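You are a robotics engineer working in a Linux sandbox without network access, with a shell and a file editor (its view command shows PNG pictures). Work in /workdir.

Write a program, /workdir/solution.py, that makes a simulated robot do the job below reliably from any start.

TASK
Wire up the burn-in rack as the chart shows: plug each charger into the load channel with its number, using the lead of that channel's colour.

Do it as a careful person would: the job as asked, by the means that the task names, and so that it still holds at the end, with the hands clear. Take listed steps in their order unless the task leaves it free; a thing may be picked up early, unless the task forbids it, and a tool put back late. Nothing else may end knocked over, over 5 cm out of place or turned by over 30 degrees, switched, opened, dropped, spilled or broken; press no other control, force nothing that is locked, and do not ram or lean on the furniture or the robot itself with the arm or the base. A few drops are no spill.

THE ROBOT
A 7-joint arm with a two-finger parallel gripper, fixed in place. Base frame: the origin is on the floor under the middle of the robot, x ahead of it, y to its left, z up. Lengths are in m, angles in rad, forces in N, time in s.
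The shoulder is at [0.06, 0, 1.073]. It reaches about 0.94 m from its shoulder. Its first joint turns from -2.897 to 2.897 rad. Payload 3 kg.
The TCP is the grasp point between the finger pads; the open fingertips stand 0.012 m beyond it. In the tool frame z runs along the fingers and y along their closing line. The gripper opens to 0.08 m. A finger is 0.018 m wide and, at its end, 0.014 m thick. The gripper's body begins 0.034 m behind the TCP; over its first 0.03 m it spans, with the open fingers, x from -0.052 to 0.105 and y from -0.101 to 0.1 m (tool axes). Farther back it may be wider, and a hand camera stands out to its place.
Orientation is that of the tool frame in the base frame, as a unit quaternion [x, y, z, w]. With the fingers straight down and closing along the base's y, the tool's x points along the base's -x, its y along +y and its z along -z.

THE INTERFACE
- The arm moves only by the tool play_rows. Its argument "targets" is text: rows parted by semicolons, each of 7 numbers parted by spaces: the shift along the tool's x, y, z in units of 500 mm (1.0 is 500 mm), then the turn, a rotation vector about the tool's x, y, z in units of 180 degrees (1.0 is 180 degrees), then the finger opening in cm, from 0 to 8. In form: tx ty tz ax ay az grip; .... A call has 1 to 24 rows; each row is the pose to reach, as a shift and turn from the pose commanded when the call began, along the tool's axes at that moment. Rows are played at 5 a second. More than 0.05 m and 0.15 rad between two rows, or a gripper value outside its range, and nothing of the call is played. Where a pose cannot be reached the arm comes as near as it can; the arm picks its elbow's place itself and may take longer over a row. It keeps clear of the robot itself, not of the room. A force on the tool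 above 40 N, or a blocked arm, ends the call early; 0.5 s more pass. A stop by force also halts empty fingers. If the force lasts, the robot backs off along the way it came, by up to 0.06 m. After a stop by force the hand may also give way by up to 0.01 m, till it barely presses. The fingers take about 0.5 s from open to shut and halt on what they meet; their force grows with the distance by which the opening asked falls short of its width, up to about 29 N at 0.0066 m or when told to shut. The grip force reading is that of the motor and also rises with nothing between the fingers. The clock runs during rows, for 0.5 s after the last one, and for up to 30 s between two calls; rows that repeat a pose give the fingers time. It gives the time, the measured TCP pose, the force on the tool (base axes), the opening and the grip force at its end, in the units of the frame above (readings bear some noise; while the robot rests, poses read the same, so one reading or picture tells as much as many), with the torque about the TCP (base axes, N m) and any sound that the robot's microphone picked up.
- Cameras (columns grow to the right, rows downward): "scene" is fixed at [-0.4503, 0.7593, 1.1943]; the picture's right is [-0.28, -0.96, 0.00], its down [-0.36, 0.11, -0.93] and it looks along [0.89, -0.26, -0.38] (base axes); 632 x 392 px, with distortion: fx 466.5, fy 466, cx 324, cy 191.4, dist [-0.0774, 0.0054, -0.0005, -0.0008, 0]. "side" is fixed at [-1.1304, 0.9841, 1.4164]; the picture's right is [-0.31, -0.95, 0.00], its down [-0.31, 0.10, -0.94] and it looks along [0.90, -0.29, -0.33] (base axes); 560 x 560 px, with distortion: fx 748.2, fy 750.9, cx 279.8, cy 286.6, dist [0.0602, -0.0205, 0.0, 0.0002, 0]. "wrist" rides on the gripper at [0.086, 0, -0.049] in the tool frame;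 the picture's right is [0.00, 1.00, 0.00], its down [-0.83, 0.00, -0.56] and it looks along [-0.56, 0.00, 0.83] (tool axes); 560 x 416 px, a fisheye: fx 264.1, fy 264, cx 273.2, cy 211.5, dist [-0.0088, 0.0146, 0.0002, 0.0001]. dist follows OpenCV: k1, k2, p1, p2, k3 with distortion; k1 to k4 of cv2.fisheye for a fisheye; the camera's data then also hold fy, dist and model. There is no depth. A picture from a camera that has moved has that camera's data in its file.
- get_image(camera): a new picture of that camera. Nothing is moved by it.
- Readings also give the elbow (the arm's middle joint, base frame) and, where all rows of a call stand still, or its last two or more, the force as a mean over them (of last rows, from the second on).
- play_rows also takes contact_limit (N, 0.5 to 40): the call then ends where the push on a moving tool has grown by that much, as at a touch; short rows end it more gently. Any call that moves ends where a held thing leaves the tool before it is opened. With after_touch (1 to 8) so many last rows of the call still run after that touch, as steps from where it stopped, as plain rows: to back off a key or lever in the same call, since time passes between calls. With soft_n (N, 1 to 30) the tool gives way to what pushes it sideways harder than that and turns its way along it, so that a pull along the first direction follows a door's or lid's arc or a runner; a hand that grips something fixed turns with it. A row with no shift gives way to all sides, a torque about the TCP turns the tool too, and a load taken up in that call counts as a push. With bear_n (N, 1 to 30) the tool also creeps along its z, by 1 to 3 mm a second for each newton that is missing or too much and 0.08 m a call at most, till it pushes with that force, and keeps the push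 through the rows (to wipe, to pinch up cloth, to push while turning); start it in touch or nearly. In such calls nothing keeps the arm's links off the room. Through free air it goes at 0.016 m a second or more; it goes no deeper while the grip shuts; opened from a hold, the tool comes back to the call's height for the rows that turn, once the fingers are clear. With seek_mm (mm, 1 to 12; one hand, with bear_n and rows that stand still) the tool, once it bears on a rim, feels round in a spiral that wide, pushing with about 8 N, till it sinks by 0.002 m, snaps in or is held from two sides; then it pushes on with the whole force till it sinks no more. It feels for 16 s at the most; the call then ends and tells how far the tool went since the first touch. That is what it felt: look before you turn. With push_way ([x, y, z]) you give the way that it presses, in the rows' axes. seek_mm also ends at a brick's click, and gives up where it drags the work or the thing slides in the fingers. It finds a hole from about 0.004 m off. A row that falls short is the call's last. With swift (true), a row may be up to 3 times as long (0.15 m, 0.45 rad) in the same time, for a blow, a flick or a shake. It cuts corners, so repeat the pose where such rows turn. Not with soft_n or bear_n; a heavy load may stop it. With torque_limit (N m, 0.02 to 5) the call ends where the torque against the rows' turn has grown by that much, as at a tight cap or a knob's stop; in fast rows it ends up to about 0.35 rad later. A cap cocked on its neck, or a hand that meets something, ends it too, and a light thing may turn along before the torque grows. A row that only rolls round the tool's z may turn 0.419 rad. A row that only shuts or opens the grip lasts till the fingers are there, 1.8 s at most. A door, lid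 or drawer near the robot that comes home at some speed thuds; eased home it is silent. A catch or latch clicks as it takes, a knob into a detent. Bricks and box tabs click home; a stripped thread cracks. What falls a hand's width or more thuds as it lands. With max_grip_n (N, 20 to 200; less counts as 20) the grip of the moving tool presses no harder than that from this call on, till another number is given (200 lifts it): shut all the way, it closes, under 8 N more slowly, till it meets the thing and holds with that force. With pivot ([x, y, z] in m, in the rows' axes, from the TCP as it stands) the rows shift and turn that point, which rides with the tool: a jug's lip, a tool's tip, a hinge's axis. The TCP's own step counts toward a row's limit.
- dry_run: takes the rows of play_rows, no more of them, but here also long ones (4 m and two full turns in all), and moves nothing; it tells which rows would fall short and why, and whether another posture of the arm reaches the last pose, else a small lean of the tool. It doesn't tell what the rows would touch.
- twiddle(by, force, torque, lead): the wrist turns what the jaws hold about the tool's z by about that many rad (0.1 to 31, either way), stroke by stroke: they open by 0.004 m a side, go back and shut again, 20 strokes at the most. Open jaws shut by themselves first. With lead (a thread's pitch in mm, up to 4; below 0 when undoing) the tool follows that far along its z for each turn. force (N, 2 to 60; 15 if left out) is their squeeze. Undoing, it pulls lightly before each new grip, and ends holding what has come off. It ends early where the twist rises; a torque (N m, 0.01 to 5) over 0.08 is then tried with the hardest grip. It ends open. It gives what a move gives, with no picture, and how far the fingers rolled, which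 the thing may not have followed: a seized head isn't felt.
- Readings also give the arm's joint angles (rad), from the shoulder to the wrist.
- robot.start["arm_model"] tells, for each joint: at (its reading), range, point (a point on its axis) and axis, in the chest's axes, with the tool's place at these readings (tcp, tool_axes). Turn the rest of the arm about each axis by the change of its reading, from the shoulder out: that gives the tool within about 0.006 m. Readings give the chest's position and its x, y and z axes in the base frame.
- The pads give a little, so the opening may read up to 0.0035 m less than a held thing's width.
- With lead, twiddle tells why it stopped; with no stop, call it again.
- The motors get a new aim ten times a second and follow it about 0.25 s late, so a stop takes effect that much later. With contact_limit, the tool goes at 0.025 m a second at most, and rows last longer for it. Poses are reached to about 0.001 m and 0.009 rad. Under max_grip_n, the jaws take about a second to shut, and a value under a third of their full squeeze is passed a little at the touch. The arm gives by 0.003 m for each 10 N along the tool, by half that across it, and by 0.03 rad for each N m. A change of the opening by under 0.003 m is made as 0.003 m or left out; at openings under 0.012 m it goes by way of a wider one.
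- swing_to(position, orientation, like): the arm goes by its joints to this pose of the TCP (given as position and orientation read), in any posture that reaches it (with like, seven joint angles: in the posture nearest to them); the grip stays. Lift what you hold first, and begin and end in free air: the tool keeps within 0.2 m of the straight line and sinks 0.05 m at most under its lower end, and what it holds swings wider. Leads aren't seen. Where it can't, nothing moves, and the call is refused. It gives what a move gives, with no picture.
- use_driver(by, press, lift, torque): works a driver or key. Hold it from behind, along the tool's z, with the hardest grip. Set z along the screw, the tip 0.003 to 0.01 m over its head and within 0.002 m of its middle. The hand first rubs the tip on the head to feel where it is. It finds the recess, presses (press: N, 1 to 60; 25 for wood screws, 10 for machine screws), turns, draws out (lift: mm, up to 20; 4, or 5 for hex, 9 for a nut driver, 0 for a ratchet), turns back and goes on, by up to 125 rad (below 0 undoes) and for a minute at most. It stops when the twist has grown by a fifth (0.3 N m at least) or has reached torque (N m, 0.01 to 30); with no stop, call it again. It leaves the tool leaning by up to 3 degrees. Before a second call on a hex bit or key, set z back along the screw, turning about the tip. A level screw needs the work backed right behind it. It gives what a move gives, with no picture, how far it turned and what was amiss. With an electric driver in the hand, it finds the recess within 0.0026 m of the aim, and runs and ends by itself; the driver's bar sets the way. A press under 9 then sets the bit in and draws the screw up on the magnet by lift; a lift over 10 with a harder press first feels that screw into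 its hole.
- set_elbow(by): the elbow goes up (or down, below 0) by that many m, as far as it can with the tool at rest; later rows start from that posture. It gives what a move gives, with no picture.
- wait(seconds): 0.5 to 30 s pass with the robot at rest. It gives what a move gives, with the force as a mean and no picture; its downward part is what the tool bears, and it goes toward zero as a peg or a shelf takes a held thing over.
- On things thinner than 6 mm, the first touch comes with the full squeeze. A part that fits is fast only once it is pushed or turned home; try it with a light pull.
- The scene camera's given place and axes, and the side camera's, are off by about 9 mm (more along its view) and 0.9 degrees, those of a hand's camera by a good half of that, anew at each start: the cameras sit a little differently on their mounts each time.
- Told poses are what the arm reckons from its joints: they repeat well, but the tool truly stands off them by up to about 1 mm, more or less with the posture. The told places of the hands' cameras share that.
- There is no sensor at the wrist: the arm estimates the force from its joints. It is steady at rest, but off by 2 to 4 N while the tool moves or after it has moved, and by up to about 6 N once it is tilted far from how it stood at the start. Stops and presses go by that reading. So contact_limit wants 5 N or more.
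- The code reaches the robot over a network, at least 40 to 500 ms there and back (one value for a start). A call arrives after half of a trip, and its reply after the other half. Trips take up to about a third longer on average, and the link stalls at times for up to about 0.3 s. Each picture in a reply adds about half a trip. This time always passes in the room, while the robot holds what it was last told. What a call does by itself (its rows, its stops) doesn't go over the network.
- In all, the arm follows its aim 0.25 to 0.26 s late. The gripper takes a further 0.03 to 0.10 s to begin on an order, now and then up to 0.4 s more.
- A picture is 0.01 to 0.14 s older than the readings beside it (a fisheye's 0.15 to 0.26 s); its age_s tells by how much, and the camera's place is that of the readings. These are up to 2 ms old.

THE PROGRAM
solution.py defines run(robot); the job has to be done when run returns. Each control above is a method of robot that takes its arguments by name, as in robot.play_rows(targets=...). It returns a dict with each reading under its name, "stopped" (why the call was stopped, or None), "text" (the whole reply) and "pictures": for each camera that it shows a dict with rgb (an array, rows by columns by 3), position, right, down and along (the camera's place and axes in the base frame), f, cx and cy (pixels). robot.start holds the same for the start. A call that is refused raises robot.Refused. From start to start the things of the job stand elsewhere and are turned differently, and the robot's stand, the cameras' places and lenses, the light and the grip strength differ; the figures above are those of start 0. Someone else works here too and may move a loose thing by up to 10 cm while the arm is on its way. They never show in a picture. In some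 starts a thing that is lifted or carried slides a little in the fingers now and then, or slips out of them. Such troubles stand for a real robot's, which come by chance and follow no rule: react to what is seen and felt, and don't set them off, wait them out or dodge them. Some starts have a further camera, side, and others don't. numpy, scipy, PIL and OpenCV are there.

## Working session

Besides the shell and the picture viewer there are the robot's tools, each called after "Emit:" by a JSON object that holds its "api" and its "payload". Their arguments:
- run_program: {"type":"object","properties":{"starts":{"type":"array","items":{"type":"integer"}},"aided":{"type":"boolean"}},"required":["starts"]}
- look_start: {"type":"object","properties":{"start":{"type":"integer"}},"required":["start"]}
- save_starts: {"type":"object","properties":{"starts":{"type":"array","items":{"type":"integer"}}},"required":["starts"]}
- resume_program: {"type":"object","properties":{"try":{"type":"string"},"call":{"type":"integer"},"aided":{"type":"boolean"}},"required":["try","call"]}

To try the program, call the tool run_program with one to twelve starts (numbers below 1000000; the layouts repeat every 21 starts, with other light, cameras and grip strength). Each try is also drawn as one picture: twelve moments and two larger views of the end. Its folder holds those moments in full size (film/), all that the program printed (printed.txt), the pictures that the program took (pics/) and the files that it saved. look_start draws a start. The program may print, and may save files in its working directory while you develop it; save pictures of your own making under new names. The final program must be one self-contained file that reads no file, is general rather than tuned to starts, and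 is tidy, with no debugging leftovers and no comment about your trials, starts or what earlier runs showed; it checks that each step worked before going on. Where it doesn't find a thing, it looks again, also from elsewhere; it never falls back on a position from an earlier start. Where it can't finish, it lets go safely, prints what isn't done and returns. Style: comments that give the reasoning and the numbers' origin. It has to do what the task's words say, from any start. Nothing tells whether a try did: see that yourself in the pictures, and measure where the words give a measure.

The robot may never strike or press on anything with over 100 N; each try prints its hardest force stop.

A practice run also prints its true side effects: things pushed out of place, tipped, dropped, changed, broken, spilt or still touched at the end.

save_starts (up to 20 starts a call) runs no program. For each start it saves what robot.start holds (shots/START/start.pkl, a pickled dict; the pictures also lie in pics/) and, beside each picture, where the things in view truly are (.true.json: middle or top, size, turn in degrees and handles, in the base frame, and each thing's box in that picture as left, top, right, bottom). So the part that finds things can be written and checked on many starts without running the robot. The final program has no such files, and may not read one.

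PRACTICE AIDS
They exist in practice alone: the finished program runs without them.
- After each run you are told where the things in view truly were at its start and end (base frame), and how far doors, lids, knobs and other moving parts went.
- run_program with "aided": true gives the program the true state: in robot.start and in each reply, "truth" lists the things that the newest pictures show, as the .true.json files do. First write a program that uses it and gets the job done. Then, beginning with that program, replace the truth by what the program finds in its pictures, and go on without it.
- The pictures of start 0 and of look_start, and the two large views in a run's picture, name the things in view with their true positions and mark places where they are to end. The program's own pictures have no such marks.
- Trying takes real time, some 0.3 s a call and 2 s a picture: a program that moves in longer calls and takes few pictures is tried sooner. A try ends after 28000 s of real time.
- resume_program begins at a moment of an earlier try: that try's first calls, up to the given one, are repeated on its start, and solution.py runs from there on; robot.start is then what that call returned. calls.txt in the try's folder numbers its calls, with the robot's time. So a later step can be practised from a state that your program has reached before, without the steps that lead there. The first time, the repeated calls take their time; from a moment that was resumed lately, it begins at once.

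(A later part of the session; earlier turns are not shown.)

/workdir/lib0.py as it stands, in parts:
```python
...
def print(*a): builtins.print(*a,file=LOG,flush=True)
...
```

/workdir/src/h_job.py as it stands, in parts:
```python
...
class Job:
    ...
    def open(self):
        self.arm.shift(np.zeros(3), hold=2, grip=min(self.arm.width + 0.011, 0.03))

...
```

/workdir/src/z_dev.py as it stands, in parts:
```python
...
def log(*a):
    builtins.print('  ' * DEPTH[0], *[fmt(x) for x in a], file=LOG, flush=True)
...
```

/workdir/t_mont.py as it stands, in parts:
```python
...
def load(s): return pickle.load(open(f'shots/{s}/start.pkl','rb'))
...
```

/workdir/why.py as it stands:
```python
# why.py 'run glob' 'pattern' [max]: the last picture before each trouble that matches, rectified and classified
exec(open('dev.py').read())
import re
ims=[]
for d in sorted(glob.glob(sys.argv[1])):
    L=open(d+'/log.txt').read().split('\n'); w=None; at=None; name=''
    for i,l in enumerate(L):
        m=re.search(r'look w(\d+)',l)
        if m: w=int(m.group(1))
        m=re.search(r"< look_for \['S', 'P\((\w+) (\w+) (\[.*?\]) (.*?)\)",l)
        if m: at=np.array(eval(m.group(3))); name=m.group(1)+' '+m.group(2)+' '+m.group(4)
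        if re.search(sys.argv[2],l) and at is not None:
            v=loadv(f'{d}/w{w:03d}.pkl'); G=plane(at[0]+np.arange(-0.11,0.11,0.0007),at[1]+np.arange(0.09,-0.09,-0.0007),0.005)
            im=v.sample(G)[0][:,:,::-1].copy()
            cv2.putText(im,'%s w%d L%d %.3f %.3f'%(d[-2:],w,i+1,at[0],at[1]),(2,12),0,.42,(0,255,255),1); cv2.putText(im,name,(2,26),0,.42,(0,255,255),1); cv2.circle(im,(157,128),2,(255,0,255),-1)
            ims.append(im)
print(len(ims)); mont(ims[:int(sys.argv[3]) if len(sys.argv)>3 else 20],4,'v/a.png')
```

```bash
cd /workdir; ls runs/022_start22 | head -20; ls runs/022_start22 | wc -l; sed -n 25,110p runs/022_start22/log.txt | cut -c1-260; python3 - <<'E'
import pickle
s=pickle.load(open('shots/0/start.pkl','rb'))
print(s['arm_model'])
E
```

```text
calls.txt
film
film.png
log.txt
pics
printed.txt
solution.py
w000.pkl
w001.pkl
w002.pkl
w003.pkl
w004.pkl
w005.pkl
w006.pkl
w007.pkl
w008.pkl
w009.pkl
w010.pkl
w011.pkl
w012.pkl
155
   #23 t36 8 at [-109.7, -120.6, 169.5] miss 0.8 h0.00 t-0.00 q7 0.67 F [-1.4, 1.0, -1.1] w 0.03 
   look w011 [-0.1101, -0.1205, 0.1694] t 35.8
   #25 t40 8 at [-330.2, -119.9, 169.2] miss 0.8 h0.00 t-0.00 q7 0.91 F [-0.7, 1.5, 1.1] w 0.03 
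   look w012 [-0.3297, -0.1198, 0.1697] t 39.6
 < scan {'[4, 0]': 'P(orange flat [0.212, -0.0531, 0.0045] h0.12 p0.00 r0.00 m0.05)', '[4, 1]': 'P(orange barrel [0.2516, -0.0489, 0.0071] h0.17 p0.00 r0.41 m0.05)', '[6, 0]': 'P(purple flat [0.2909, -0.1915, 0.0045] h0.36 p0.00 r0.00 m0.05)', '[6, 1]': 'P(pur
 > move_aside 2 [0.0459, -0.0781, 0.0045] 
   > take 2 0 [0.0459, -0.0781, 0.0045] {'to_insert': False}
     > look_for 2 0 [0.0459, -0.0781, 0.0045] 
       #27 t44 10 at [-23.5, -61.0, 149.5] miss 1.2 h-0.00 t0.00 q7 0.52 F [-1.4, 1.0, -0.6] w 0.03 
       look w013 [-0.0239, -0.0611, 0.1498] t 43.9
     < look_for ['S', 'P(green flat [0.0456, -0.078, 0.0045] h0.22 p0.00 r0.00 m0.05)']
     #29 t47 6 at [46.5, -82.0, 85.2] miss 0.3 h0.22 t0.10 q7 0.29 F [-0.6, -1.1, -0.1] w 0.03 
     look w014 [0.0463, -0.0822, 0.0852] t 46.6
     > shut_on G([0.0466, -0.0818, 0.0138] h0.22 t0.10 o0.0210 f0.0010 c0.50) [0.0145, 0.016] 
       #31 t49 3 at [47.0, -81.5, 28.2] miss 0.6 h0.23 t0.10 q7 0.34 F [-0.6, 0.0, 1.0] w 0.0207 
       #32 t51 9 at [46.7, -81.8, 13.6] miss 0.2 h0.22 t0.10 q7 0.35 F [-0.3, 1.0, 1.3] w 0.0207 {'contact_limit': 12}
       #33 t53 3 at [46.7, -81.8, 13.6] miss 0.0 h0.22 t0.10 q7 0.35 F [-0.4, 0.8, 1.6] w 0.0152 
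   < take P(green flat [0.0456, -0.0777, 0.0041] h0.22 p-0.02 r0.00 m0.03)
   > free_spot P(green flat [0.0456, -0.0777, 0.0041] h0.22 p-0.02 r0.00 m0.03) 
   < free_spot [0.0456, -0.13, 0.005]
   > put_down [0.0456, -0.13, 0.005] 0.0 
     #34 t55 6 at [46.0, -135.0, 39.8] miss 0.7 h0.00 t0.11 q7 0.62 F [-1.3, 1.7, -1.3] w 0.0152 
     #35 t56 2 at [44.7, -133.9, 31.9] miss 1.2 h-0.00 t0.12 q7 0.63 F [-1.0, 0.9, -0.6] w 0.0152 
     #36 t59 9 at [45.4, -134.5, 17.2] miss 0.4 h-0.00 t0.12 q7 0.65 F [-0.3, 1.4, -0.8] w 0.0152 {'contact_limit': 12}
     #37 t60 3 at [45.4, -134.5, 17.2] miss 0.0 h-0.00 t0.12 q7 0.65 F [-0.3, 1.4, -0.8] w 0.0259 
     #38 t62 3 at [46.4, -134.5, 77.1] miss 1.0 h-0.00 t0.12 q7 0.57 F [-1.2, 0.5, -0.9] w 0.0259 
 > scan 
   #39 t65 12 at [330.2, -120.0, 168.7] miss 1.3 h-0.00 t0.00 q7 -0.16 F [-1.0, -0.0, 0.0] w 0.03 
   look w015 [0.3299, -0.12, 0.169] t 64.8
   #41 t69 8 at [110.2, -120.2, 169.8] miss 0.3 h0.00 t-0.00 q7 0.26 F [-1.8, 0.1, -0.4] w 0.03 
   look w016 [0.1103, -0.1204, 0.1698] t 68.6
   #43 t72 8 at [-110.0, -120.5, 170.2] miss 0.5 h0.00 t-0.00 q7 0.68 F [-1.5, 0.5, -0.1] w 0.03 
   look w017 [-0.1103, -0.1204, 0.1705] t 72.5
   #45 t76 8 at [-329.7, -119.7, 170.3] miss 0.5 h-0.00 t-0.00 q7 0.92 F [-1.1, 1.1, -1.0] w 0.03 
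   look w018 [-0.3301, -0.1193, 0.1706] t 76.4
 < scan {'[4, 0]': 'P(orange flat [0.2123, -0.0528, 0.0045] h0.12 p0.00 r0.00 m0.05)', '[4, 1]': 'P(orange barrel [0.2519, -0.0489, 0.0071] h0.17 p0.00 r0.41 m0.05)', '[6, 0]': 'P(purple flat [0.2912, -0.1914, 0.0045] h0.36 p0.00 r0.00 m0.05)', '[6, 1]': 'P(pu
 > wire 4 [0.2123, -0.0528, 0.0045] 
   > take 4 0 [0.2123, -0.0528, 0.0045] 
     > look_for 4 0 [0.2123, -0.0528, 0.0045] 
       #47 t82 14 at [142.7, -58.9, 148.3] miss 2.0 h0.00 t-0.00 q7 0.24 F [-0.7, 0.9, -0.7] w 0.03 
       look w019 [0.1423, -0.0588, 0.1485] t 81.5
     < look_for ['S', 'P(orange flat [0.2118, -0.0531, 0.0045] h0.13 p0.00 r0.00 m0.05)']
     #49 t84 6 at [213.0, -57.7, 85.4] miss 0.9 h0.13 t0.10 q7 0.04 F [-0.7, 1.1, -0.2] w 0.03 
     look w020 [0.2127, -0.0577, 0.0859] t 84.2
     > shut_on G([0.2125, -0.0574, 0.0138] h0.15 t0.10 o0.0280 f0.0010 c0.09) [0.0145, 0.016] 
       #51 t86 3 at [211.7, -57.1, 26.7] miss 1.4 h0.15 t0.10 q7 0.05 F [-1.5, 0.7, 0.2] w 0.027 
       #52 t89 8 at [213.2, -57.2, 14.1] miss 0.8 h0.15 t0.10 q7 0.06 F [-0.7, 1.1, 1.0] w 0.027 {'contact_limit': 12}
       #53 t90 3 at [213.2, -57.2, 14.2] miss 0.1 h0.15 t0.10 q7 0.06 F [-0.7, 1.2, 0.6] w 0.0152 
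   < take P(orange flat [0.2119, -0.0532, 0.0046] h0.15 p0.05 r0.00 m0.03)
   > plug_flat 4 
     #54 t94 15 at [212.8, -130.5, 359.3] miss 1.0 h-0.00 t0.05 q7 -0.05 F [-0.6, 1.6, -1.1] w 0.0152 
     #55 t97 11 at [31.4, -139.7, 360.9] miss 1.0 h-0.00 t0.06 q7 0.30 F [-0.5, 1.8, -1.3] w 0.0152 
     #56 t101 17 at [43.4, 39.4, 130.9] miss 1.0 h0.00 t0.06 q7 0.44 F [0.6, 1.6, -0.3] w 0.0152 
     > push_home 4 0 
       #57 t103 5 at [43.0, 72.6, 120.8] miss 0.8 h-0.00 t0.05 q7 0.41 F [-1.3, 1.0, -0.4] w 0.0152 
       #58 t105 3 at [43.0, 72.6, 120.9] miss 0.7 h-0.00 t0.05 q7 0.41 F [-1.5, 0.6, -0.4] w 0.0152 
       #59 t110 24 at [43.2, 86.3, 122.6] miss 5.6 h-0.01 t0.05 q7 0.39 F [1.9, -22.3, 7.1] w 0.0152 {'contact_limit': 24} heard: snap stopped in row 24: the force on the tool changed by as much as was asked; the commanded pose now lies on the row's line, as f
       #60 t111 2 at [43.7, 83.5, 122.4] miss 3.8 h-0.01 t0.05 q7 0.39 F [-2.8, 10.0, -0.8] w 0.0152 
       #61 t113 3 at [43.7, 83.5, 122.3] miss 0.1 h-0.01 t0.05 q7 0.39 F [-1.4, 1.1, -0.6] w 0.0259 
       #62 t115 3 at [43.1, 80.2, 180.9] miss 3.7 h-0.01 t0.04 q7 0.37 F [-0.0, -1.0, -1.1] w 0.0259 
     < push_home True
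     > plug_barrel 4 [0.031, -0.18, 0.0] 
       > take 4 1 [0.031, -0.18, 0.0] 
         > look_for 4 1 [0.031, -0.18, 0.0] 
           #63 t117 8 at [-38.5, -119.3, 150.1] miss 0.9 h-0.00 t0.00 q7 0.62 F [-0.3, 0.3, -0.7] w 0.0259 
           look w021 [-0.0389, -0.1195, 0.1504] t 117.0
         < look_for ['S', 'P(orange barrel [0.0595, -0.1738, 0.006] h-2.77 p0.00 r-0.09 m0.08)']
         #65 t123 24 at [41.6, -161.4, 142.4] miss 0.8 h2.91 t0.08 q7 -2.18 F [-0.6, 1.3, -1.0] w 0.03 
         #66 t126 9 at [57.6, -170.5, 84.8] miss 0.8 h3.51 t0.11 q7 -2.64 F [-0.7, 1.0, -0.8] w 0.03 
         look w022 [0.0571, -0.1705, 0.0849] t 125.7
         > shut_on G([0.0574, -0.1715, 0.0158] h3.62 t0.00 o0.0240 f0.0038 c0.54) [0.009, 0.0155] 
           #68 t128 3 at [57.8, -171.3, 30.0] miss 0.4 h3.62 t-0.00 q7 -2.61 F [-1.2, 1.2, 0.0] w 0.0241 
           #69 t130 9 at [57.7, -171.2, 15.5] miss 0.5 h3.62 t-0.00 q7 -2.59 F [-0.8, 0.9, 0.7] w 0.0241 {'contact_limit': 12}
           #70 t132 3 at [57.6, -171.1, 15.6] miss 0.2 h3.62 t0.00 q7 -2.60 F [-0.3, 0.6, 0.3] w 0.0104 
       < take P(orange barrel [0.0588, -0.1742, 0.0075] h-2.67 p-0.12 r0.10 m0.06)
       #71 t133 5 at [30.6, -121.2, 110.0] miss 1.3 h3.62 t0.12 q7 -2.78 F [0.1, 0.6, 0.2] w 0.0104 
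       #72 t139 24 at [32.1, -69.4, 110.1] miss 1.6 h0.63 t0.12 q7 -0.11 F [-0.9, 0.5, -1.4] w 0.01 
       #73 t141 5 at [30.5, -60.4, 109.7] miss 0.7 h0.00 t0.12 q7 0.51 F [0.5, 1.9, -0.4] w 0.01 
       > push_home 4 1 
         #74 t143 7 at [30.9, -31.6, 38.5] miss 0.7 h-0.01 t0.12 q7 0.53 F [-0.8, 0.3, -0.2] w 0.01 
         #75 t144 3 at [31.4, -32.5, 38.5] miss 0.5 h0.00 t0.13 q7 0.52 F [0.1, 0.2, -0.6] w 0.01 
         #76 t148 24 at [30.6, -26.9, 38.7] miss 13.4 h0.00 t0.12 q7 0.53 F [-0.6, -1.6, -0.6] w 0.01 {'contact_limit': 24} stopped in row 16: the force on the tool changed by as much as was asked; the commanded pose now lies on the row's line, as far along as
         #77 t150 2 at [30.8, -26.9, 38.7] miss 0.2 h0.00 t0.12 q7 0.53 F [-0.9, -1.6, -0.4] w 0.01 
         #78 t151 2 at [31.0, -28.4, 38.6] miss 0.5 h0.00 t0.12 q7 0.53 F [-1.3, -0.4, 0.2] w 0.01 
         #79 t162 6 at [30.9, -21.4, 35.4] miss 7.7 h-0.02 t0.09 q7 0.52 F [-0.4, -9.9, -0.4] w 0.01 {'seek_mm': 4, 'bear_n': 24} the tool went since the first touch: [0.0054, 0.0, -0.003] stopped in row 6: it sank and bears again, or is held from two sides; t
         #80 t163 5 at [31.2, -21.5, 34.5] miss 0.5 h-0.00 t0.13 q7 0.53 F [3.4, -25.0, 7.4] w 0.01 {'bear_n': 24}
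{'at': [0.40579, -0.59638, -0.06475, 2.68135, -0.04294, 1.054, 0.37018], 'range': [[-2.86234, 2.86234], [-1.72788, 1.72788], [-2.86234, 2.86234], [0.10472, 3.03687], [-2.86234, 2.86234], [-0.57596, 3.12414], [-3.64774, 2.07694]], 'point': [[0.06, 0.0, 0.0], [0.06, 0.0, 0.0], [-0.1031, -0.0701, 0.2614], [-0.0384, -0.0481, 0.3077], [0.312, 0.0852, 0.1904], [0.312, 0.0852, 0.1904], [0.3941, 0.1173, 0.0836]], 'axis': [[0.0, 0.0, 1.0], [-0.3947, 0.9188, 0.0], [-0.5161, -0.2217, 0.8274], [-0.3447, 0.938, 0.0364], [0.8107, 0.317, -0.4923], [-0.3646, 0.9312, -0.001], [0.0023, -0.0001, -1.0]], 'slides': [False, False, False, False, False, False, False], 'tcp': [0.3944, 0.1173, -0.0164], 'tool_axes': [[-1.0, -0.0031, -0.0023], [-0.0031, 1.0, -0.0001], [0.0023, -0.0001, -1.0]]}
```

```bash
cd /workdir; head -5 runs/022_start22/calls.txt | cut -c1-400; tail -12 runs/022_start22/calls.txt | cut -c1-200; for d in runs/022_*; do echo $d $(wc -l < $d/calls.txt) $(cat $d/printed.txt | cut -c1-400); done; grep -n "falls short\|fell short\|joint" runs/022_start2[23]/log.txt | cut -c1-330 | head -20
```

```text
1 2.1 s play_rows
2 2.4 s get_image
3 5.3 s play_rows
4 5.5 s get_image
5 7.6 s play_rows
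639 1337.1 s play_rows
640 1339.1 s play_rows
641 1340.5 s play_rows
642 1342.5 s play_rows
643 1342.8 s get_image
644 1344.9 s play_rows
645 1345.2 s get_image
646 1347.4 s play_rows
647 1347.6 s get_image
648 1349.7 s play_rows
649 1349.9 s get_image
650 1352.6 s play_rows
runs/022_start21 511 sim 1017 real 1510 cpu 57 move_aside [#195 pinch: there is no room to grip its cord] [#209 pinch: there is no room to grip its cord] [#221 take: its barrel plug can't be gripped] move_aside drag drag [#460 take: its barrel plug can't be gripped] rehang
runs/022_start22 650 sim 1353 real 1777 cpu 56 move_aside [#119 plug_flat: its flat plug didn't go in] [#209 plug_flat: its flat plug didn't go in] lay_anew [#396 push_home: the fingers shut to 0.0000 m] [#406 pinch: there is no room to grip its cord] [#416 pinch: there is no room to grip its cord] [#494 shut_on: the fingers shut to 0.0000 m] lay_anew [#530 pinch: there is no room to grip its cord] lay_anew
runs/022_start23 406 sim 840 real 1270 cpu 40 move_aside
runs/022_start24 620 sim 1291 real 1713 cpu 63 [#44 take: its barrel plug can't be gripped] [#58 look_for: its barrel plug isn't in sight] [#85 take: its barrel plug can't be gripped] move_aside move_aside drag drag drag drag lay_anew [#472 plug_flat: the hand was stopped, or lost what it held] lay_anew [#524 take: its barrel plug can't be gripped] [#536 take: its barrel plug can't be gripped] rehang
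runs/022_start25 434 sim 811 real 1232 cpu 44 [#32 shut_on: the fingers didn't get down] move_aside move_aside
runs/022_start26 388 sim 829 real 1236 cpu 39 move_aside
runs/022_start27 427 sim 826 real 1379 cpu 39 move_aside drag
runs/022_start28 385 sim 778 real 1171 cpu 38 [#85 take: its barrel plug can't be gripped] drag
runs/022_start29 418 sim 924 real 1407 cpu 35 move_aside [#296 plug_barrel: its barrel plug didn't go in]
runs/022_start30 624 sim 1284 real 1744 cpu 63 move_aside move_aside [#252 take: its flat plug can't be gripped] [#278 take: its flat plug can't be gripped] lay_anew [#385 plug_flat: its flat plug didn't go in] drag [#530 push_home: the fingers shut to 0.0000 m] lay_anew
runs/022_start31 638 sim 1440 real 1799 cpu 73 move_aside move_aside move_aside move_aside move_aside [#373 take: its flat plug can't be gripped] [#409 shut_on: the fingers didn't get down] [#427 shut_on: the fingers didn't get down] rehang [#549 take: its barrel plug can't be gripped] [#561 take: its barrel plug can't be gripped] [#593 shut_on: the fingers didn't get down]
runs/022_start32 530 sim 1127 real 1593 cpu 43 move_aside move_aside [#319 take: its barrel plug can't be gripped] [#331 take: its barrel plug can't be gripped] [#361 take: its barrel plug can't be gripped] [#468 plug_barrel: its barrel plug didn't go in]
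runs/022_start22/log.txt:555:       #391 t867 5 at [-204.4, 85.0, 116.4] miss 4.5 h-0.00 t0.38 q7 0.56 F [-5.9, -11.8, -8.6] w 0.0148 {'bear_n': 24} out of reach, approached as far as the arm can: row 1 (row 1: joint 4 at its end (1 is at the shoulder); short by 0.001 m and 0.035 rad)
runs/022_start22/log.txt:556:       #392 t868 2 at [-204.4, 85.0, 116.4] miss 2.9 h-0.00 t0.38 q7 0.56 F [-7.3, -11.2, -8.3] w 0.0148  out of reach, approached as far as the arm can: row 1 (row 1: joint 4 at its end (1 is at the shoulder); short by 0.004 m and 0.0 rad)
runs/022_start22/log.txt:558:       #394 t872 3 at [-204.5, 83.3, 113.8] miss 10.0 h-0.00 t0.38 q7 0.56 F [-1.3, 1.5, 0.6] w 0.0255  out of reach, approached as far as the arm can: row 1 (row 1: joint 4 at its end (1 is at the shoulder); short by 0.017 m and 0.14 rad)
runs/022_start22/log.txt:559:       #395 t873 3 at [-205.2, 83.9, 113.8] miss 10.3 h-0.00 t0.38 q7 0.56 F [-0.9, 1.3, 0.8] w 0.0255  out of reach, approached as far as the arm can: row 1 (row 1: joint 4 at its end (1 is at the shoulder); short by 0.01 m and 0.122 rad)
runs/022_start22/log.txt:566:   #399 t879 8 at [-205.8, 84.9, 174.4] miss 225.7 h-0.00 t0.38 q7 0.53 F [0.0, 2.3, 0.3] w 0.03  out of reach, approached as far as the arm can: row 1 (row 1: joint 4 at its end (1 is at the shoulder); short by 0.039 m and 0.07 rad)
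runs/022_start22/log.txt:568:   #401 t881 9 at [-205.8, 84.9, 174.4] miss 240.3 h-0.00 t0.38 q7 0.53 F [0.1, 2.4, 0.3] w 0.03  out of reach, approached as far as the arm can: row 1 (row 1: joint 4 at its end (1 is at the shoulder); short by 0.034 m and 0.052 rad)
runs/022_start22/log.txt:570:   #403 t882 13 at [-204.7, 85.2, 174.3] miss 400.9 h-0.00 t0.38 q7 0.52 F [-0.5, 2.4, -0.2] w 0.03  out of reach, approached as far as the arm can: row 1 (row 1: joint 4 at its end (1 is at the shoulder); short by 0.036 m and 0.035 rad)
runs/022_start22/log.txt:572:   #405 t884 18 at [-203.3, 85.0, 174.2] miss 599.1 h-0.00 t0.37 q7 0.52 F [-1.1, 1.5, 0.1] w 0.03  out of reach, approached as far as the arm can: row 1 (row 1: joint 4 at its end (1 is at the shoulder); short by 0.037 m and 0.017 rad)
runs/022_start22/log.txt:582:   #409 t888 9 at [-217.9, 66.8, 227.8] miss 233.8 h-0.00 t0.34 q7 0.53 F [-0.4, 2.3, -0.3] w 0.03  out of reach, approached as far as the arm can: row 1 (row 1: joint 4 at its end (1 is at the shoulder); short by 0.013 m and 0.017 rad)
runs/022_start22/log.txt:584:   #411 t890 8 at [-217.6, 66.9, 227.8] miss 215.9 h-0.00 t0.33 q7 0.52 F [-0.5, 1.2, 0.3] w 0.03  out of reach, approached as far as the arm can: row 1 (row 1: joint 4 at its end (1 is at the shoulder); short by 0.035 m and 0.052 rad)
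runs/022_start22/log.txt:586:   #413 t891 12 at [-217.2, 66.2, 227.4] miss 367.0 h-0.00 t0.33 q7 0.52 F [-1.1, 1.4, 0.3] w 0.03  out of reach, approached as far as the arm can: row 1 (row 1: joint 4 at its end (1 is at the shoulder); short by 0.036 m and 0.035 rad)
runs/022_start22/log.txt:588:   #415 t892 17 at [-215.1, 66.3, 227.9] miss 563.8 h-0.00 t0.33 q7 0.52 F [-2.0, 0.4, -0.2] w 0.03  out of reach, approached as far as the arm can: row 1 (row 1: joint 4 at its end (1 is at the shoulder); short by 0.036 m and 0.017 rad)
runs/022_start22/log.txt:598:   #419 t897 9 at [-240.9, 31.4, 264.1] miss 203.3 h-0.01 t0.26 q7 0.55 F [-1.1, 0.6, 0.2] w 0.03  out of reach, approached as far as the arm can: row 2 (row 2: joint 4 at its end (1 is at the shoulder); short by 0.023 m and 0.035 rad)
runs/022_start22/log.txt:600:   #421 t898 8 at [-239.7, 31.0, 264.7] miss 215.4 h-0.01 t0.26 q7 0.56 F [-0.7, 0.8, 0.1] w 0.03  out of reach, approached as far as the arm can: row 1 (row 1: joint 4 at its end (1 is at the shoulder); short by 0.035 m and 0.035 rad)
runs/022_start22/log.txt:602:   #423 t900 12 at [-238.3, 31.2, 263.6] miss 383.4 h-0.01 t0.25 q7 0.55 F [-0.3, 1.0, 0.2] w 0.03  out of reach, approached as far as the arm can: row 1 (row 1: joint 4 at its end (1 is at the shoulder); short by 0.037 m and 0.017 rad)
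runs/022_start22/log.txt:604:   #425 t901 17 at [-237.0, 31.1, 263.9] miss 586.0 h-0.01 t0.25 q7 0.55 F [-1.5, 0.8, -0.3] w 0.03  out of reach, approached as far as the arm can: row 1 (row 1: joint 4 at its end (1 is at the shoulder); short by 0.038 m and 0.017 rad)
runs/022_start22/log.txt:610:       #427 t903 6 at [-239.6, 27.0, 256.8] miss 142.5 h-0.01 t0.23 q7 0.55 F [-1.7, 0.9, 0.7] w 0.03  out of reach, approached as far as the arm can: row 1 (row 1: joint 4 at its end (1 is at the shoulder); short by 0.029 m and 0.052 rad)
runs/022_start22/log.txt:615:         #429 t904 9 at [-244.7, 25.2, 253.0] miss 207.6 h-0.01 t0.23 q7 0.56 F [-1.4, 0.9, 0.1] w 0.03  out of reach, approached as far as the arm can: row 1 (row 1: joint 4 at its end (1 is at the shoulder); short by 0.029 m and 0.052 rad)
runs/022_start22/log.txt:618:           #431 t906 10 at [-249.5, 24.1, 245.2] miss 249.2 h-0.01 t0.24 q7 0.57 F [-1.1, 0.6, 0.8] w 0.0118  out of reach, approached as far as the arm can: row 1 (row 1: joint 4 at its end (1 is at the shoulder); short by 0.019 m and 0.017 rad)
runs/022_start22/log.txt:619:           #432 t908 24 at [-255.2, 23.1, 234.8] miss 36.3 h-0.02 t0.24 q7 0.58 F [-0.4, 1.5, -0.1] w 0.0118 {'contact_limit': 12} out of reach, approached as far as the arm can: row 7 (row 7: joint 4 at its end (1 is at the shoulder); short by 0.003 m and 0.0 rad)
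```

```bash
cd /workdir; python3 - <<'E'
import re,glob,numpy as np
# did anything move between the scan and the look at it, or between two looks of one take?
for d in sorted(glob.glob('runs/02[2]_*'))+sorted(glob.glob('runs/01[5-9]_*')):
    try: L=open(d+'/log.txt').read().split('\n')
    except: continue
    near=None
    for i,l in enumerate(L):
        m=re.search(r'> look_for (\d) (\d) (\[.*?\])',l)
        if m: near=np.array(eval(m.group(3))); k=m.group(2); 
        m=re.search(r"< look_for \['S', 'P\((\w+) (\w+) (\[.*?\]) ",l)
        if m and near[2]!=0 and near[2]!=0.005:
            e=np.linalg.norm((np.array(eval(m.group(3)))-near)[:2])
            if e>0.006: print(d,i,m.group(1),m.group(2),near,m.group(3),round(e,3))
E
```

```text
runs/022_start22 763 yellow flat [ 0.0016 -0.1142  0.0045] [0.0805, -0.1085, 0.0045] 0.079
runs/022_start31 381 blue barrel [-0.0429 -0.1807  0.0073] [-0.1002, -0.2613, 0.0056] 0.099
```

```bash
cd /workdir; grep -n -B6 "didn't get down" runs/022_start25/log.txt runs/022_start31/log.txt | cut -c14-330; grep -n -B8 -A12 "above 40\|force on the tool rose\|exceed" runs/022_start24/log.txt | cut -c1-300 | head -50
```

```text
t25/log.txt-35-     < look_for ['S', 'P(green flat [-0.0, -0.0822, 0.0045] h-0.02 p0.00 r0.00 m0.05)']
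t25/log.txt-36-     #29 t39 6 at [-0.1, -85.9, 84.8] miss 0.5 h-0.02 t0.10 q7 0.61 F [-0.6, -0.2, 0.3] w 0.03 
t25/log.txt-37-     look w014 [-0.0003, -0.0858, 0.0849] t 39.2
t25/log.txt-38-     > shut_on G([0.0, -0.0861, 0.0138] h-0.02 t0.10 o0.0280 f0.0010 c0.00) [0.0145, 0.016] 
t25/log.txt-39-       #31 t41 3 at [0.1, -85.6, 27.5] miss 0.6 h-0.01 t0.10 q7 0.67 F [-0.0, 0.1, 0.6] w 0.027 
t25/log.txt-40-       #32 t43 8 at [0.2, -85.9, 22.5] miss 8.7 h-0.01 t0.10 q7 0.67 F [-1.1, 0.6, 0.5] w 0.027 {'contact_limit': 12} stopped in row 7: the force on the tool changed by as much as was asked; the commanded pose now lies on the row's line, as far along as the tool got
t25/log.txt:41:     ! TROUBLE shut_on the fingers didn't get down

t31/log.txt-589-         #405 t923 24 at [76.3, -158.5, 142.6] miss 1.2 h2.95 t0.08 q7 -2.98 F [1.8, 0.8, -1.5] w 0.0302 
t31/log.txt-590-         #406 t925 9 at [88.3, -167.3, 84.6] miss 0.8 h3.57 t0.10 q7 -3.64 F [1.8, -1.5, -1.7] w 0.0302 
t31/log.txt-591-         look w102 [0.0884, -0.1672, 0.0848] t 925.3
t31/log.txt-592-         > shut_on G([0.0889, -0.1673, 0.013] h3.58 t0.00 o0.0235 f0.0010 c0.05) [0.009, 0.0155] 
t31/log.txt-593-           #408 t928 3 at [88.2, -167.0, 46.3] miss 19.3 h3.57 t0.04 q7 -3.65 F [2.8, -0.1, 0.0] w 0.0232  out of reach, approached as far as the arm can: row 2 (row 2: joint 3, 7 at its end (1 is at the shoulder); short by 0.019 m and 0.035 rad)
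t31/log.txt-594-           #409 t930 18 at [87.3, -167.2, 40.5] miss 27.6 h3.57 t0.04 q7 -3.64 F [3.7, -1.1, -1.5] w 0.0232 {'contact_limit': 12} out of reach, approached as far as the arm can: row 5 (row 5: joint 3, 7 at its end (1 is at the shoulder); short by 0.004 m and 0.017 rad)
t31/log.txt:595:         ! TROUBLE shut_on the fingers didn't get down

t31/log.txt-616-     #423 t964 24 at [99.1, -156.5, 142.1] miss 1.1 h2.96 t0.08 q7 -3.00 F [2.9, 0.8, -0.8] w 0.0302 
t31/log.txt-617-     #424 t966 9 at [88.3, -165.5, 85.5] miss 0.9 h3.58 t0.11 q7 -3.61 F [1.3, -0.4, -0.8] w 0.0302 
t31/log.txt-618-     look w108 [0.0887, -0.1654, 0.0854] t 966.4
t31/log.txt-619-     > shut_on G([0.0886, -0.1676, 0.013] h3.58 t0.00 o0.0234 f0.0010 c0.06) [0.009, 0.0155] 
t31/log.txt-620-       #426 t969 3 at [87.7, -166.7, 47.0] miss 20.1 h3.58 t0.04 q7 -3.64 F [3.0, -0.4, -0.6] w 0.0232  out of reach, approached as far as the arm can: row 2 (row 2: joint 3, 7 at its end (1 is at the shoulder); short by 0.021 m and 0.035 rad)
t31/log.txt-621-       #427 t971 19 at [87.0, -167.0, 42.0] miss 29.1 h3.57 t0.04 q7 -3.64 F [3.7, 0.3, -0.2] w 0.0232 {'contact_limit': 12} out of reach, approached as far as the arm can: row 5 (row 5: joint 3, 7 at its end (1 is at the shoulder); short by 0.004 m and 0.017 rad)
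t31/log.txt:622:     ! TROUBLE shut_on the fingers didn't get down

t31/log.txt-858-         #589 t1340 24 at [204.3, -165.4, 141.0] miss 0.7 h2.96 t0.10 q7 -3.19 F [3.4, -1.0, -1.1] w 0.0302 
t31/log.txt-859-         #590 t1342 6 at [197.8, -170.5, 84.9] miss 0.9 h3.20 t0.10 q7 -3.57 F [3.6, -1.5, -1.1] w 0.0302 
t31/log.txt-860-         look w144 [0.1981, -0.1704, 0.0848] t 1341.8
t31/log.txt-861-         > shut_on G([0.1974, -0.1676, 0.0138] h3.37 t0.10 o0.0236 f0.0010 c0.04) [0.009, 0.0155] 
t31/log.txt-862-           #592 t1344 3 at [196.9, -167.5, 28.2] miss 0.6 h3.37 t0.10 q7 -3.64 F [3.5, -1.8, -0.4] w 0.0232 
t31/log.txt-863-           #593 t1346 9 at [195.9, -167.2, 21.0] miss 7.3 h3.37 t0.11 q7 -3.64 F [4.1, -2.3, 0.9] w 0.0232 {'contact_limit': 12} out of reach, approached as far as the arm can: row 6 (row 6: joint 3, 7 at its end (1 is at the shoulder); short by 0.004 m and 0.017 rad)
t31/log.txt:864:         ! TROUBLE shut_on the fingers didn't get down
```

```bash
cd /workdir; grep -h -o "stopped in row [0-9]*: .*\|out of reach.*\|heard.*" runs/022_*/log.txt | sed 's/[0-9.]\+/N/g' | cut -c1-150 | sort | uniq -c | sort -rn | head -30; python3 why.py 'runs/022_*' "barrel plug can't be gripped"
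```

```text
    120 heard: snap
     54 stopped in row N: the force on the tool changed by as much as was asked; the commanded pose now lies on the row's line, as far along as the tool got
     40 heard: snap stopped in row N: the force on the tool changed by as much as was asked; the commanded pose now lies on the row's line, as far along as th
     37 out of reach, approached as far as the arm can: row N (row N: joint N at its end (N is at the shoulder); short by N m and N rad)
     35 heard: snap stopped in row N: it sank and bears again, or is held from two sides; the commanded pose is now the measured one
     16 stopped in row N: it sank and bears again, or is held from two sides; the commanded pose is now the measured one
      9 out of reach, approached as far as the arm can: row N (row N: joint N, N at its end (N is at the shoulder); short by N m and N rad)
      6 heard: pop
      3 heard: snap stops so far: N, the hardest at N N
      1 stopped in row N: the force on the tool passed its limit at N N (the readings are from after the stop); the commanded pose is now the measured one
      1 out of reach, approached as far as the arm can: row N (row N: the arm is stretched; short by N m and N rad)
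      1 heard: thud, thud stops so far: N, the hardest at N N
      1 heard: snap stops so far: N, the hardest at N N stopped in row N: the force on the tool changed by as much as was asked; the commanded pose now lies o
      1 heard: pop stops so far: N, the hardest at N N
12
```

View /workdir/v/a.png

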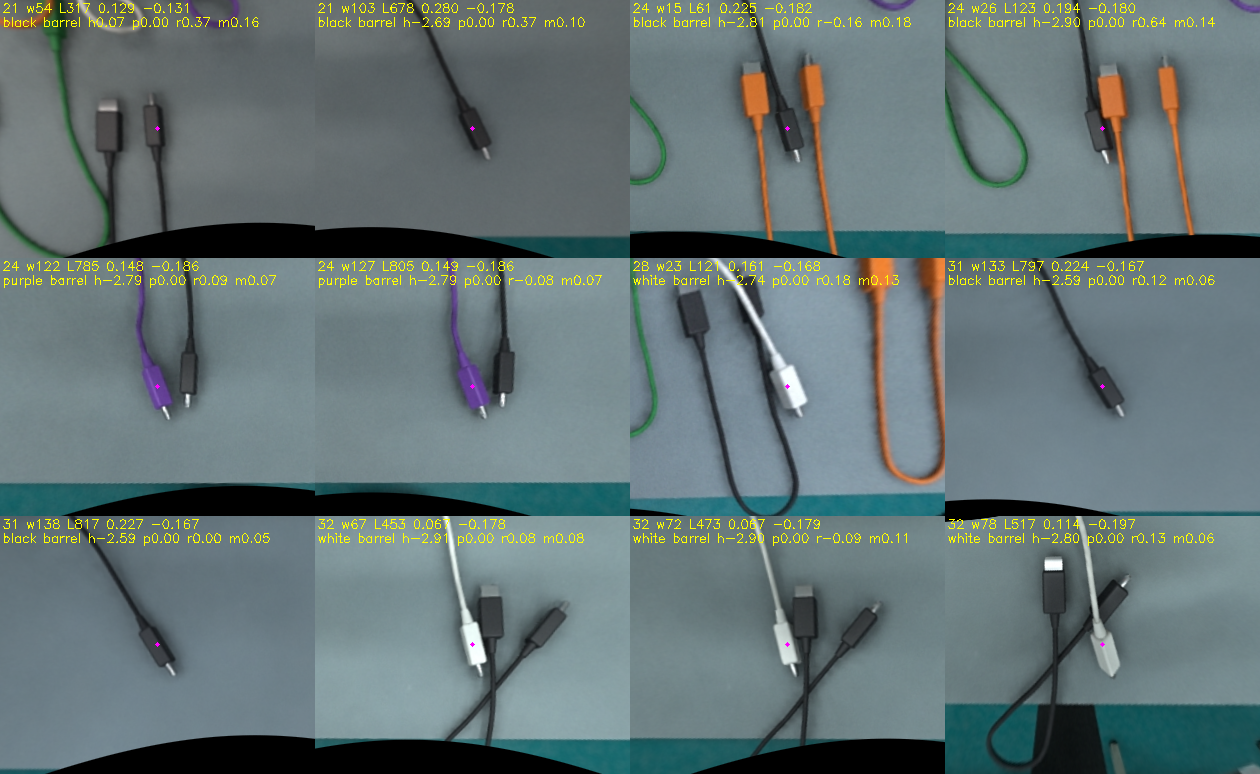

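```bash
cd /workdir; grep -n -B10 -A10 "passed its limit" runs/022_start24/log.txt | cut -c1-260
```

```text
690-   > take 6 0 [0.0729, -0.1462, 0.0045] 
691-     > look_for 6 0 [0.0729, -0.1462, 0.0045] 
692-       #465 t976 15 at [142.7, -84.2, 150.6] miss 2.1 h-0.00 t-0.00 q7 -0.20 F [0.2, -0.1, 0.3] w 0.0302 
693-       look w108 [0.1429, -0.084, 0.1506] t 976.5
694-     < look_for ['S', 'P(purple flat [0.0731, -0.1455, 0.0045] h2.33 p0.00 r0.00 m0.14)']
695-     #467 t983 23 at [76.2, -142.6, 84.3] miss 0.7 h2.33 t0.10 q7 -2.53 F [-0.7, -0.5, 0.0] w 0.0302 
696-     look w109 [0.0765, -0.1427, 0.0847] t 982.7
697-     > shut_on G([0.0762, -0.1427, 0.0166] h2.32 t0.10 o0.0280 f0.0038 c0.53) [0.0145, 0.016] 
698-       #469 t985 3 at [75.9, -142.4, 30.9] miss 0.5 h2.33 t0.10 q7 -2.67 F [-0.0, 0.3, -1.2] w 0.0272 
699-       #470 t988 9 at [76.1, -143.0, 16.9] miss 0.4 h2.32 t0.10 q7 -2.69 F [-0.7, -1.0, 1.6] w 0.0272 {'contact_limit': 12}
700:       #471 t989 3 at [75.8, -142.2, 21.1] miss 4.3 h2.32 t0.10 q7 -2.67 F [0.1, -2.7, 6.8] w 0.0158  stops so far: 1, the hardest at 49 N stopped in row 1: the force on the tool passed its limit at 49 N (the readings are from after the stop); the commande
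701-   < take P(purple flat [0.0731, -0.1456, 0.0049] h2.32 p0.01 r0.00 m0.11)
702-   > plug_flat 6 
703-     #472 t994 21 at [77.5, -131.1, 358.2] miss 2.7 h-0.00 t0.09 q7 0.26 F [0.4, 0.4, -0.7] w 0.0013  stops so far: 1, the hardest at 49 N
704-   ! TROUBLE plug_flat the hand was stopped, or lost what it held
705- > let_go 
706-   #473 t995 3 at [77.4, -131.1, 358.0] miss 0.2 h-0.00 t0.09 q7 0.25 F [0.4, -0.4, -1.2] w 0.0123  heard: thud, thud stops so far: 1, the hardest at 49 N
707-   #474 t997 3 at [76.8, -130.6, 418.0] miss 0.8 h-0.00 t0.09 q7 0.25 F [0.0, -1.2, 0.6] w 0.0123  stops so far: 1, the hardest at 49 N
708- > scan 
709-   #475 t1000 11 at [315.0, -121.0, 170.9] miss 1.7 h-0.00 t0.00 q7 -0.45 F [0.8, -0.1, -0.2] w 0.0302  stops so far: 1, the hardest at 49 N
710-   look w110 [0.3153, -0.1208, 0.1708] t 999.8
```

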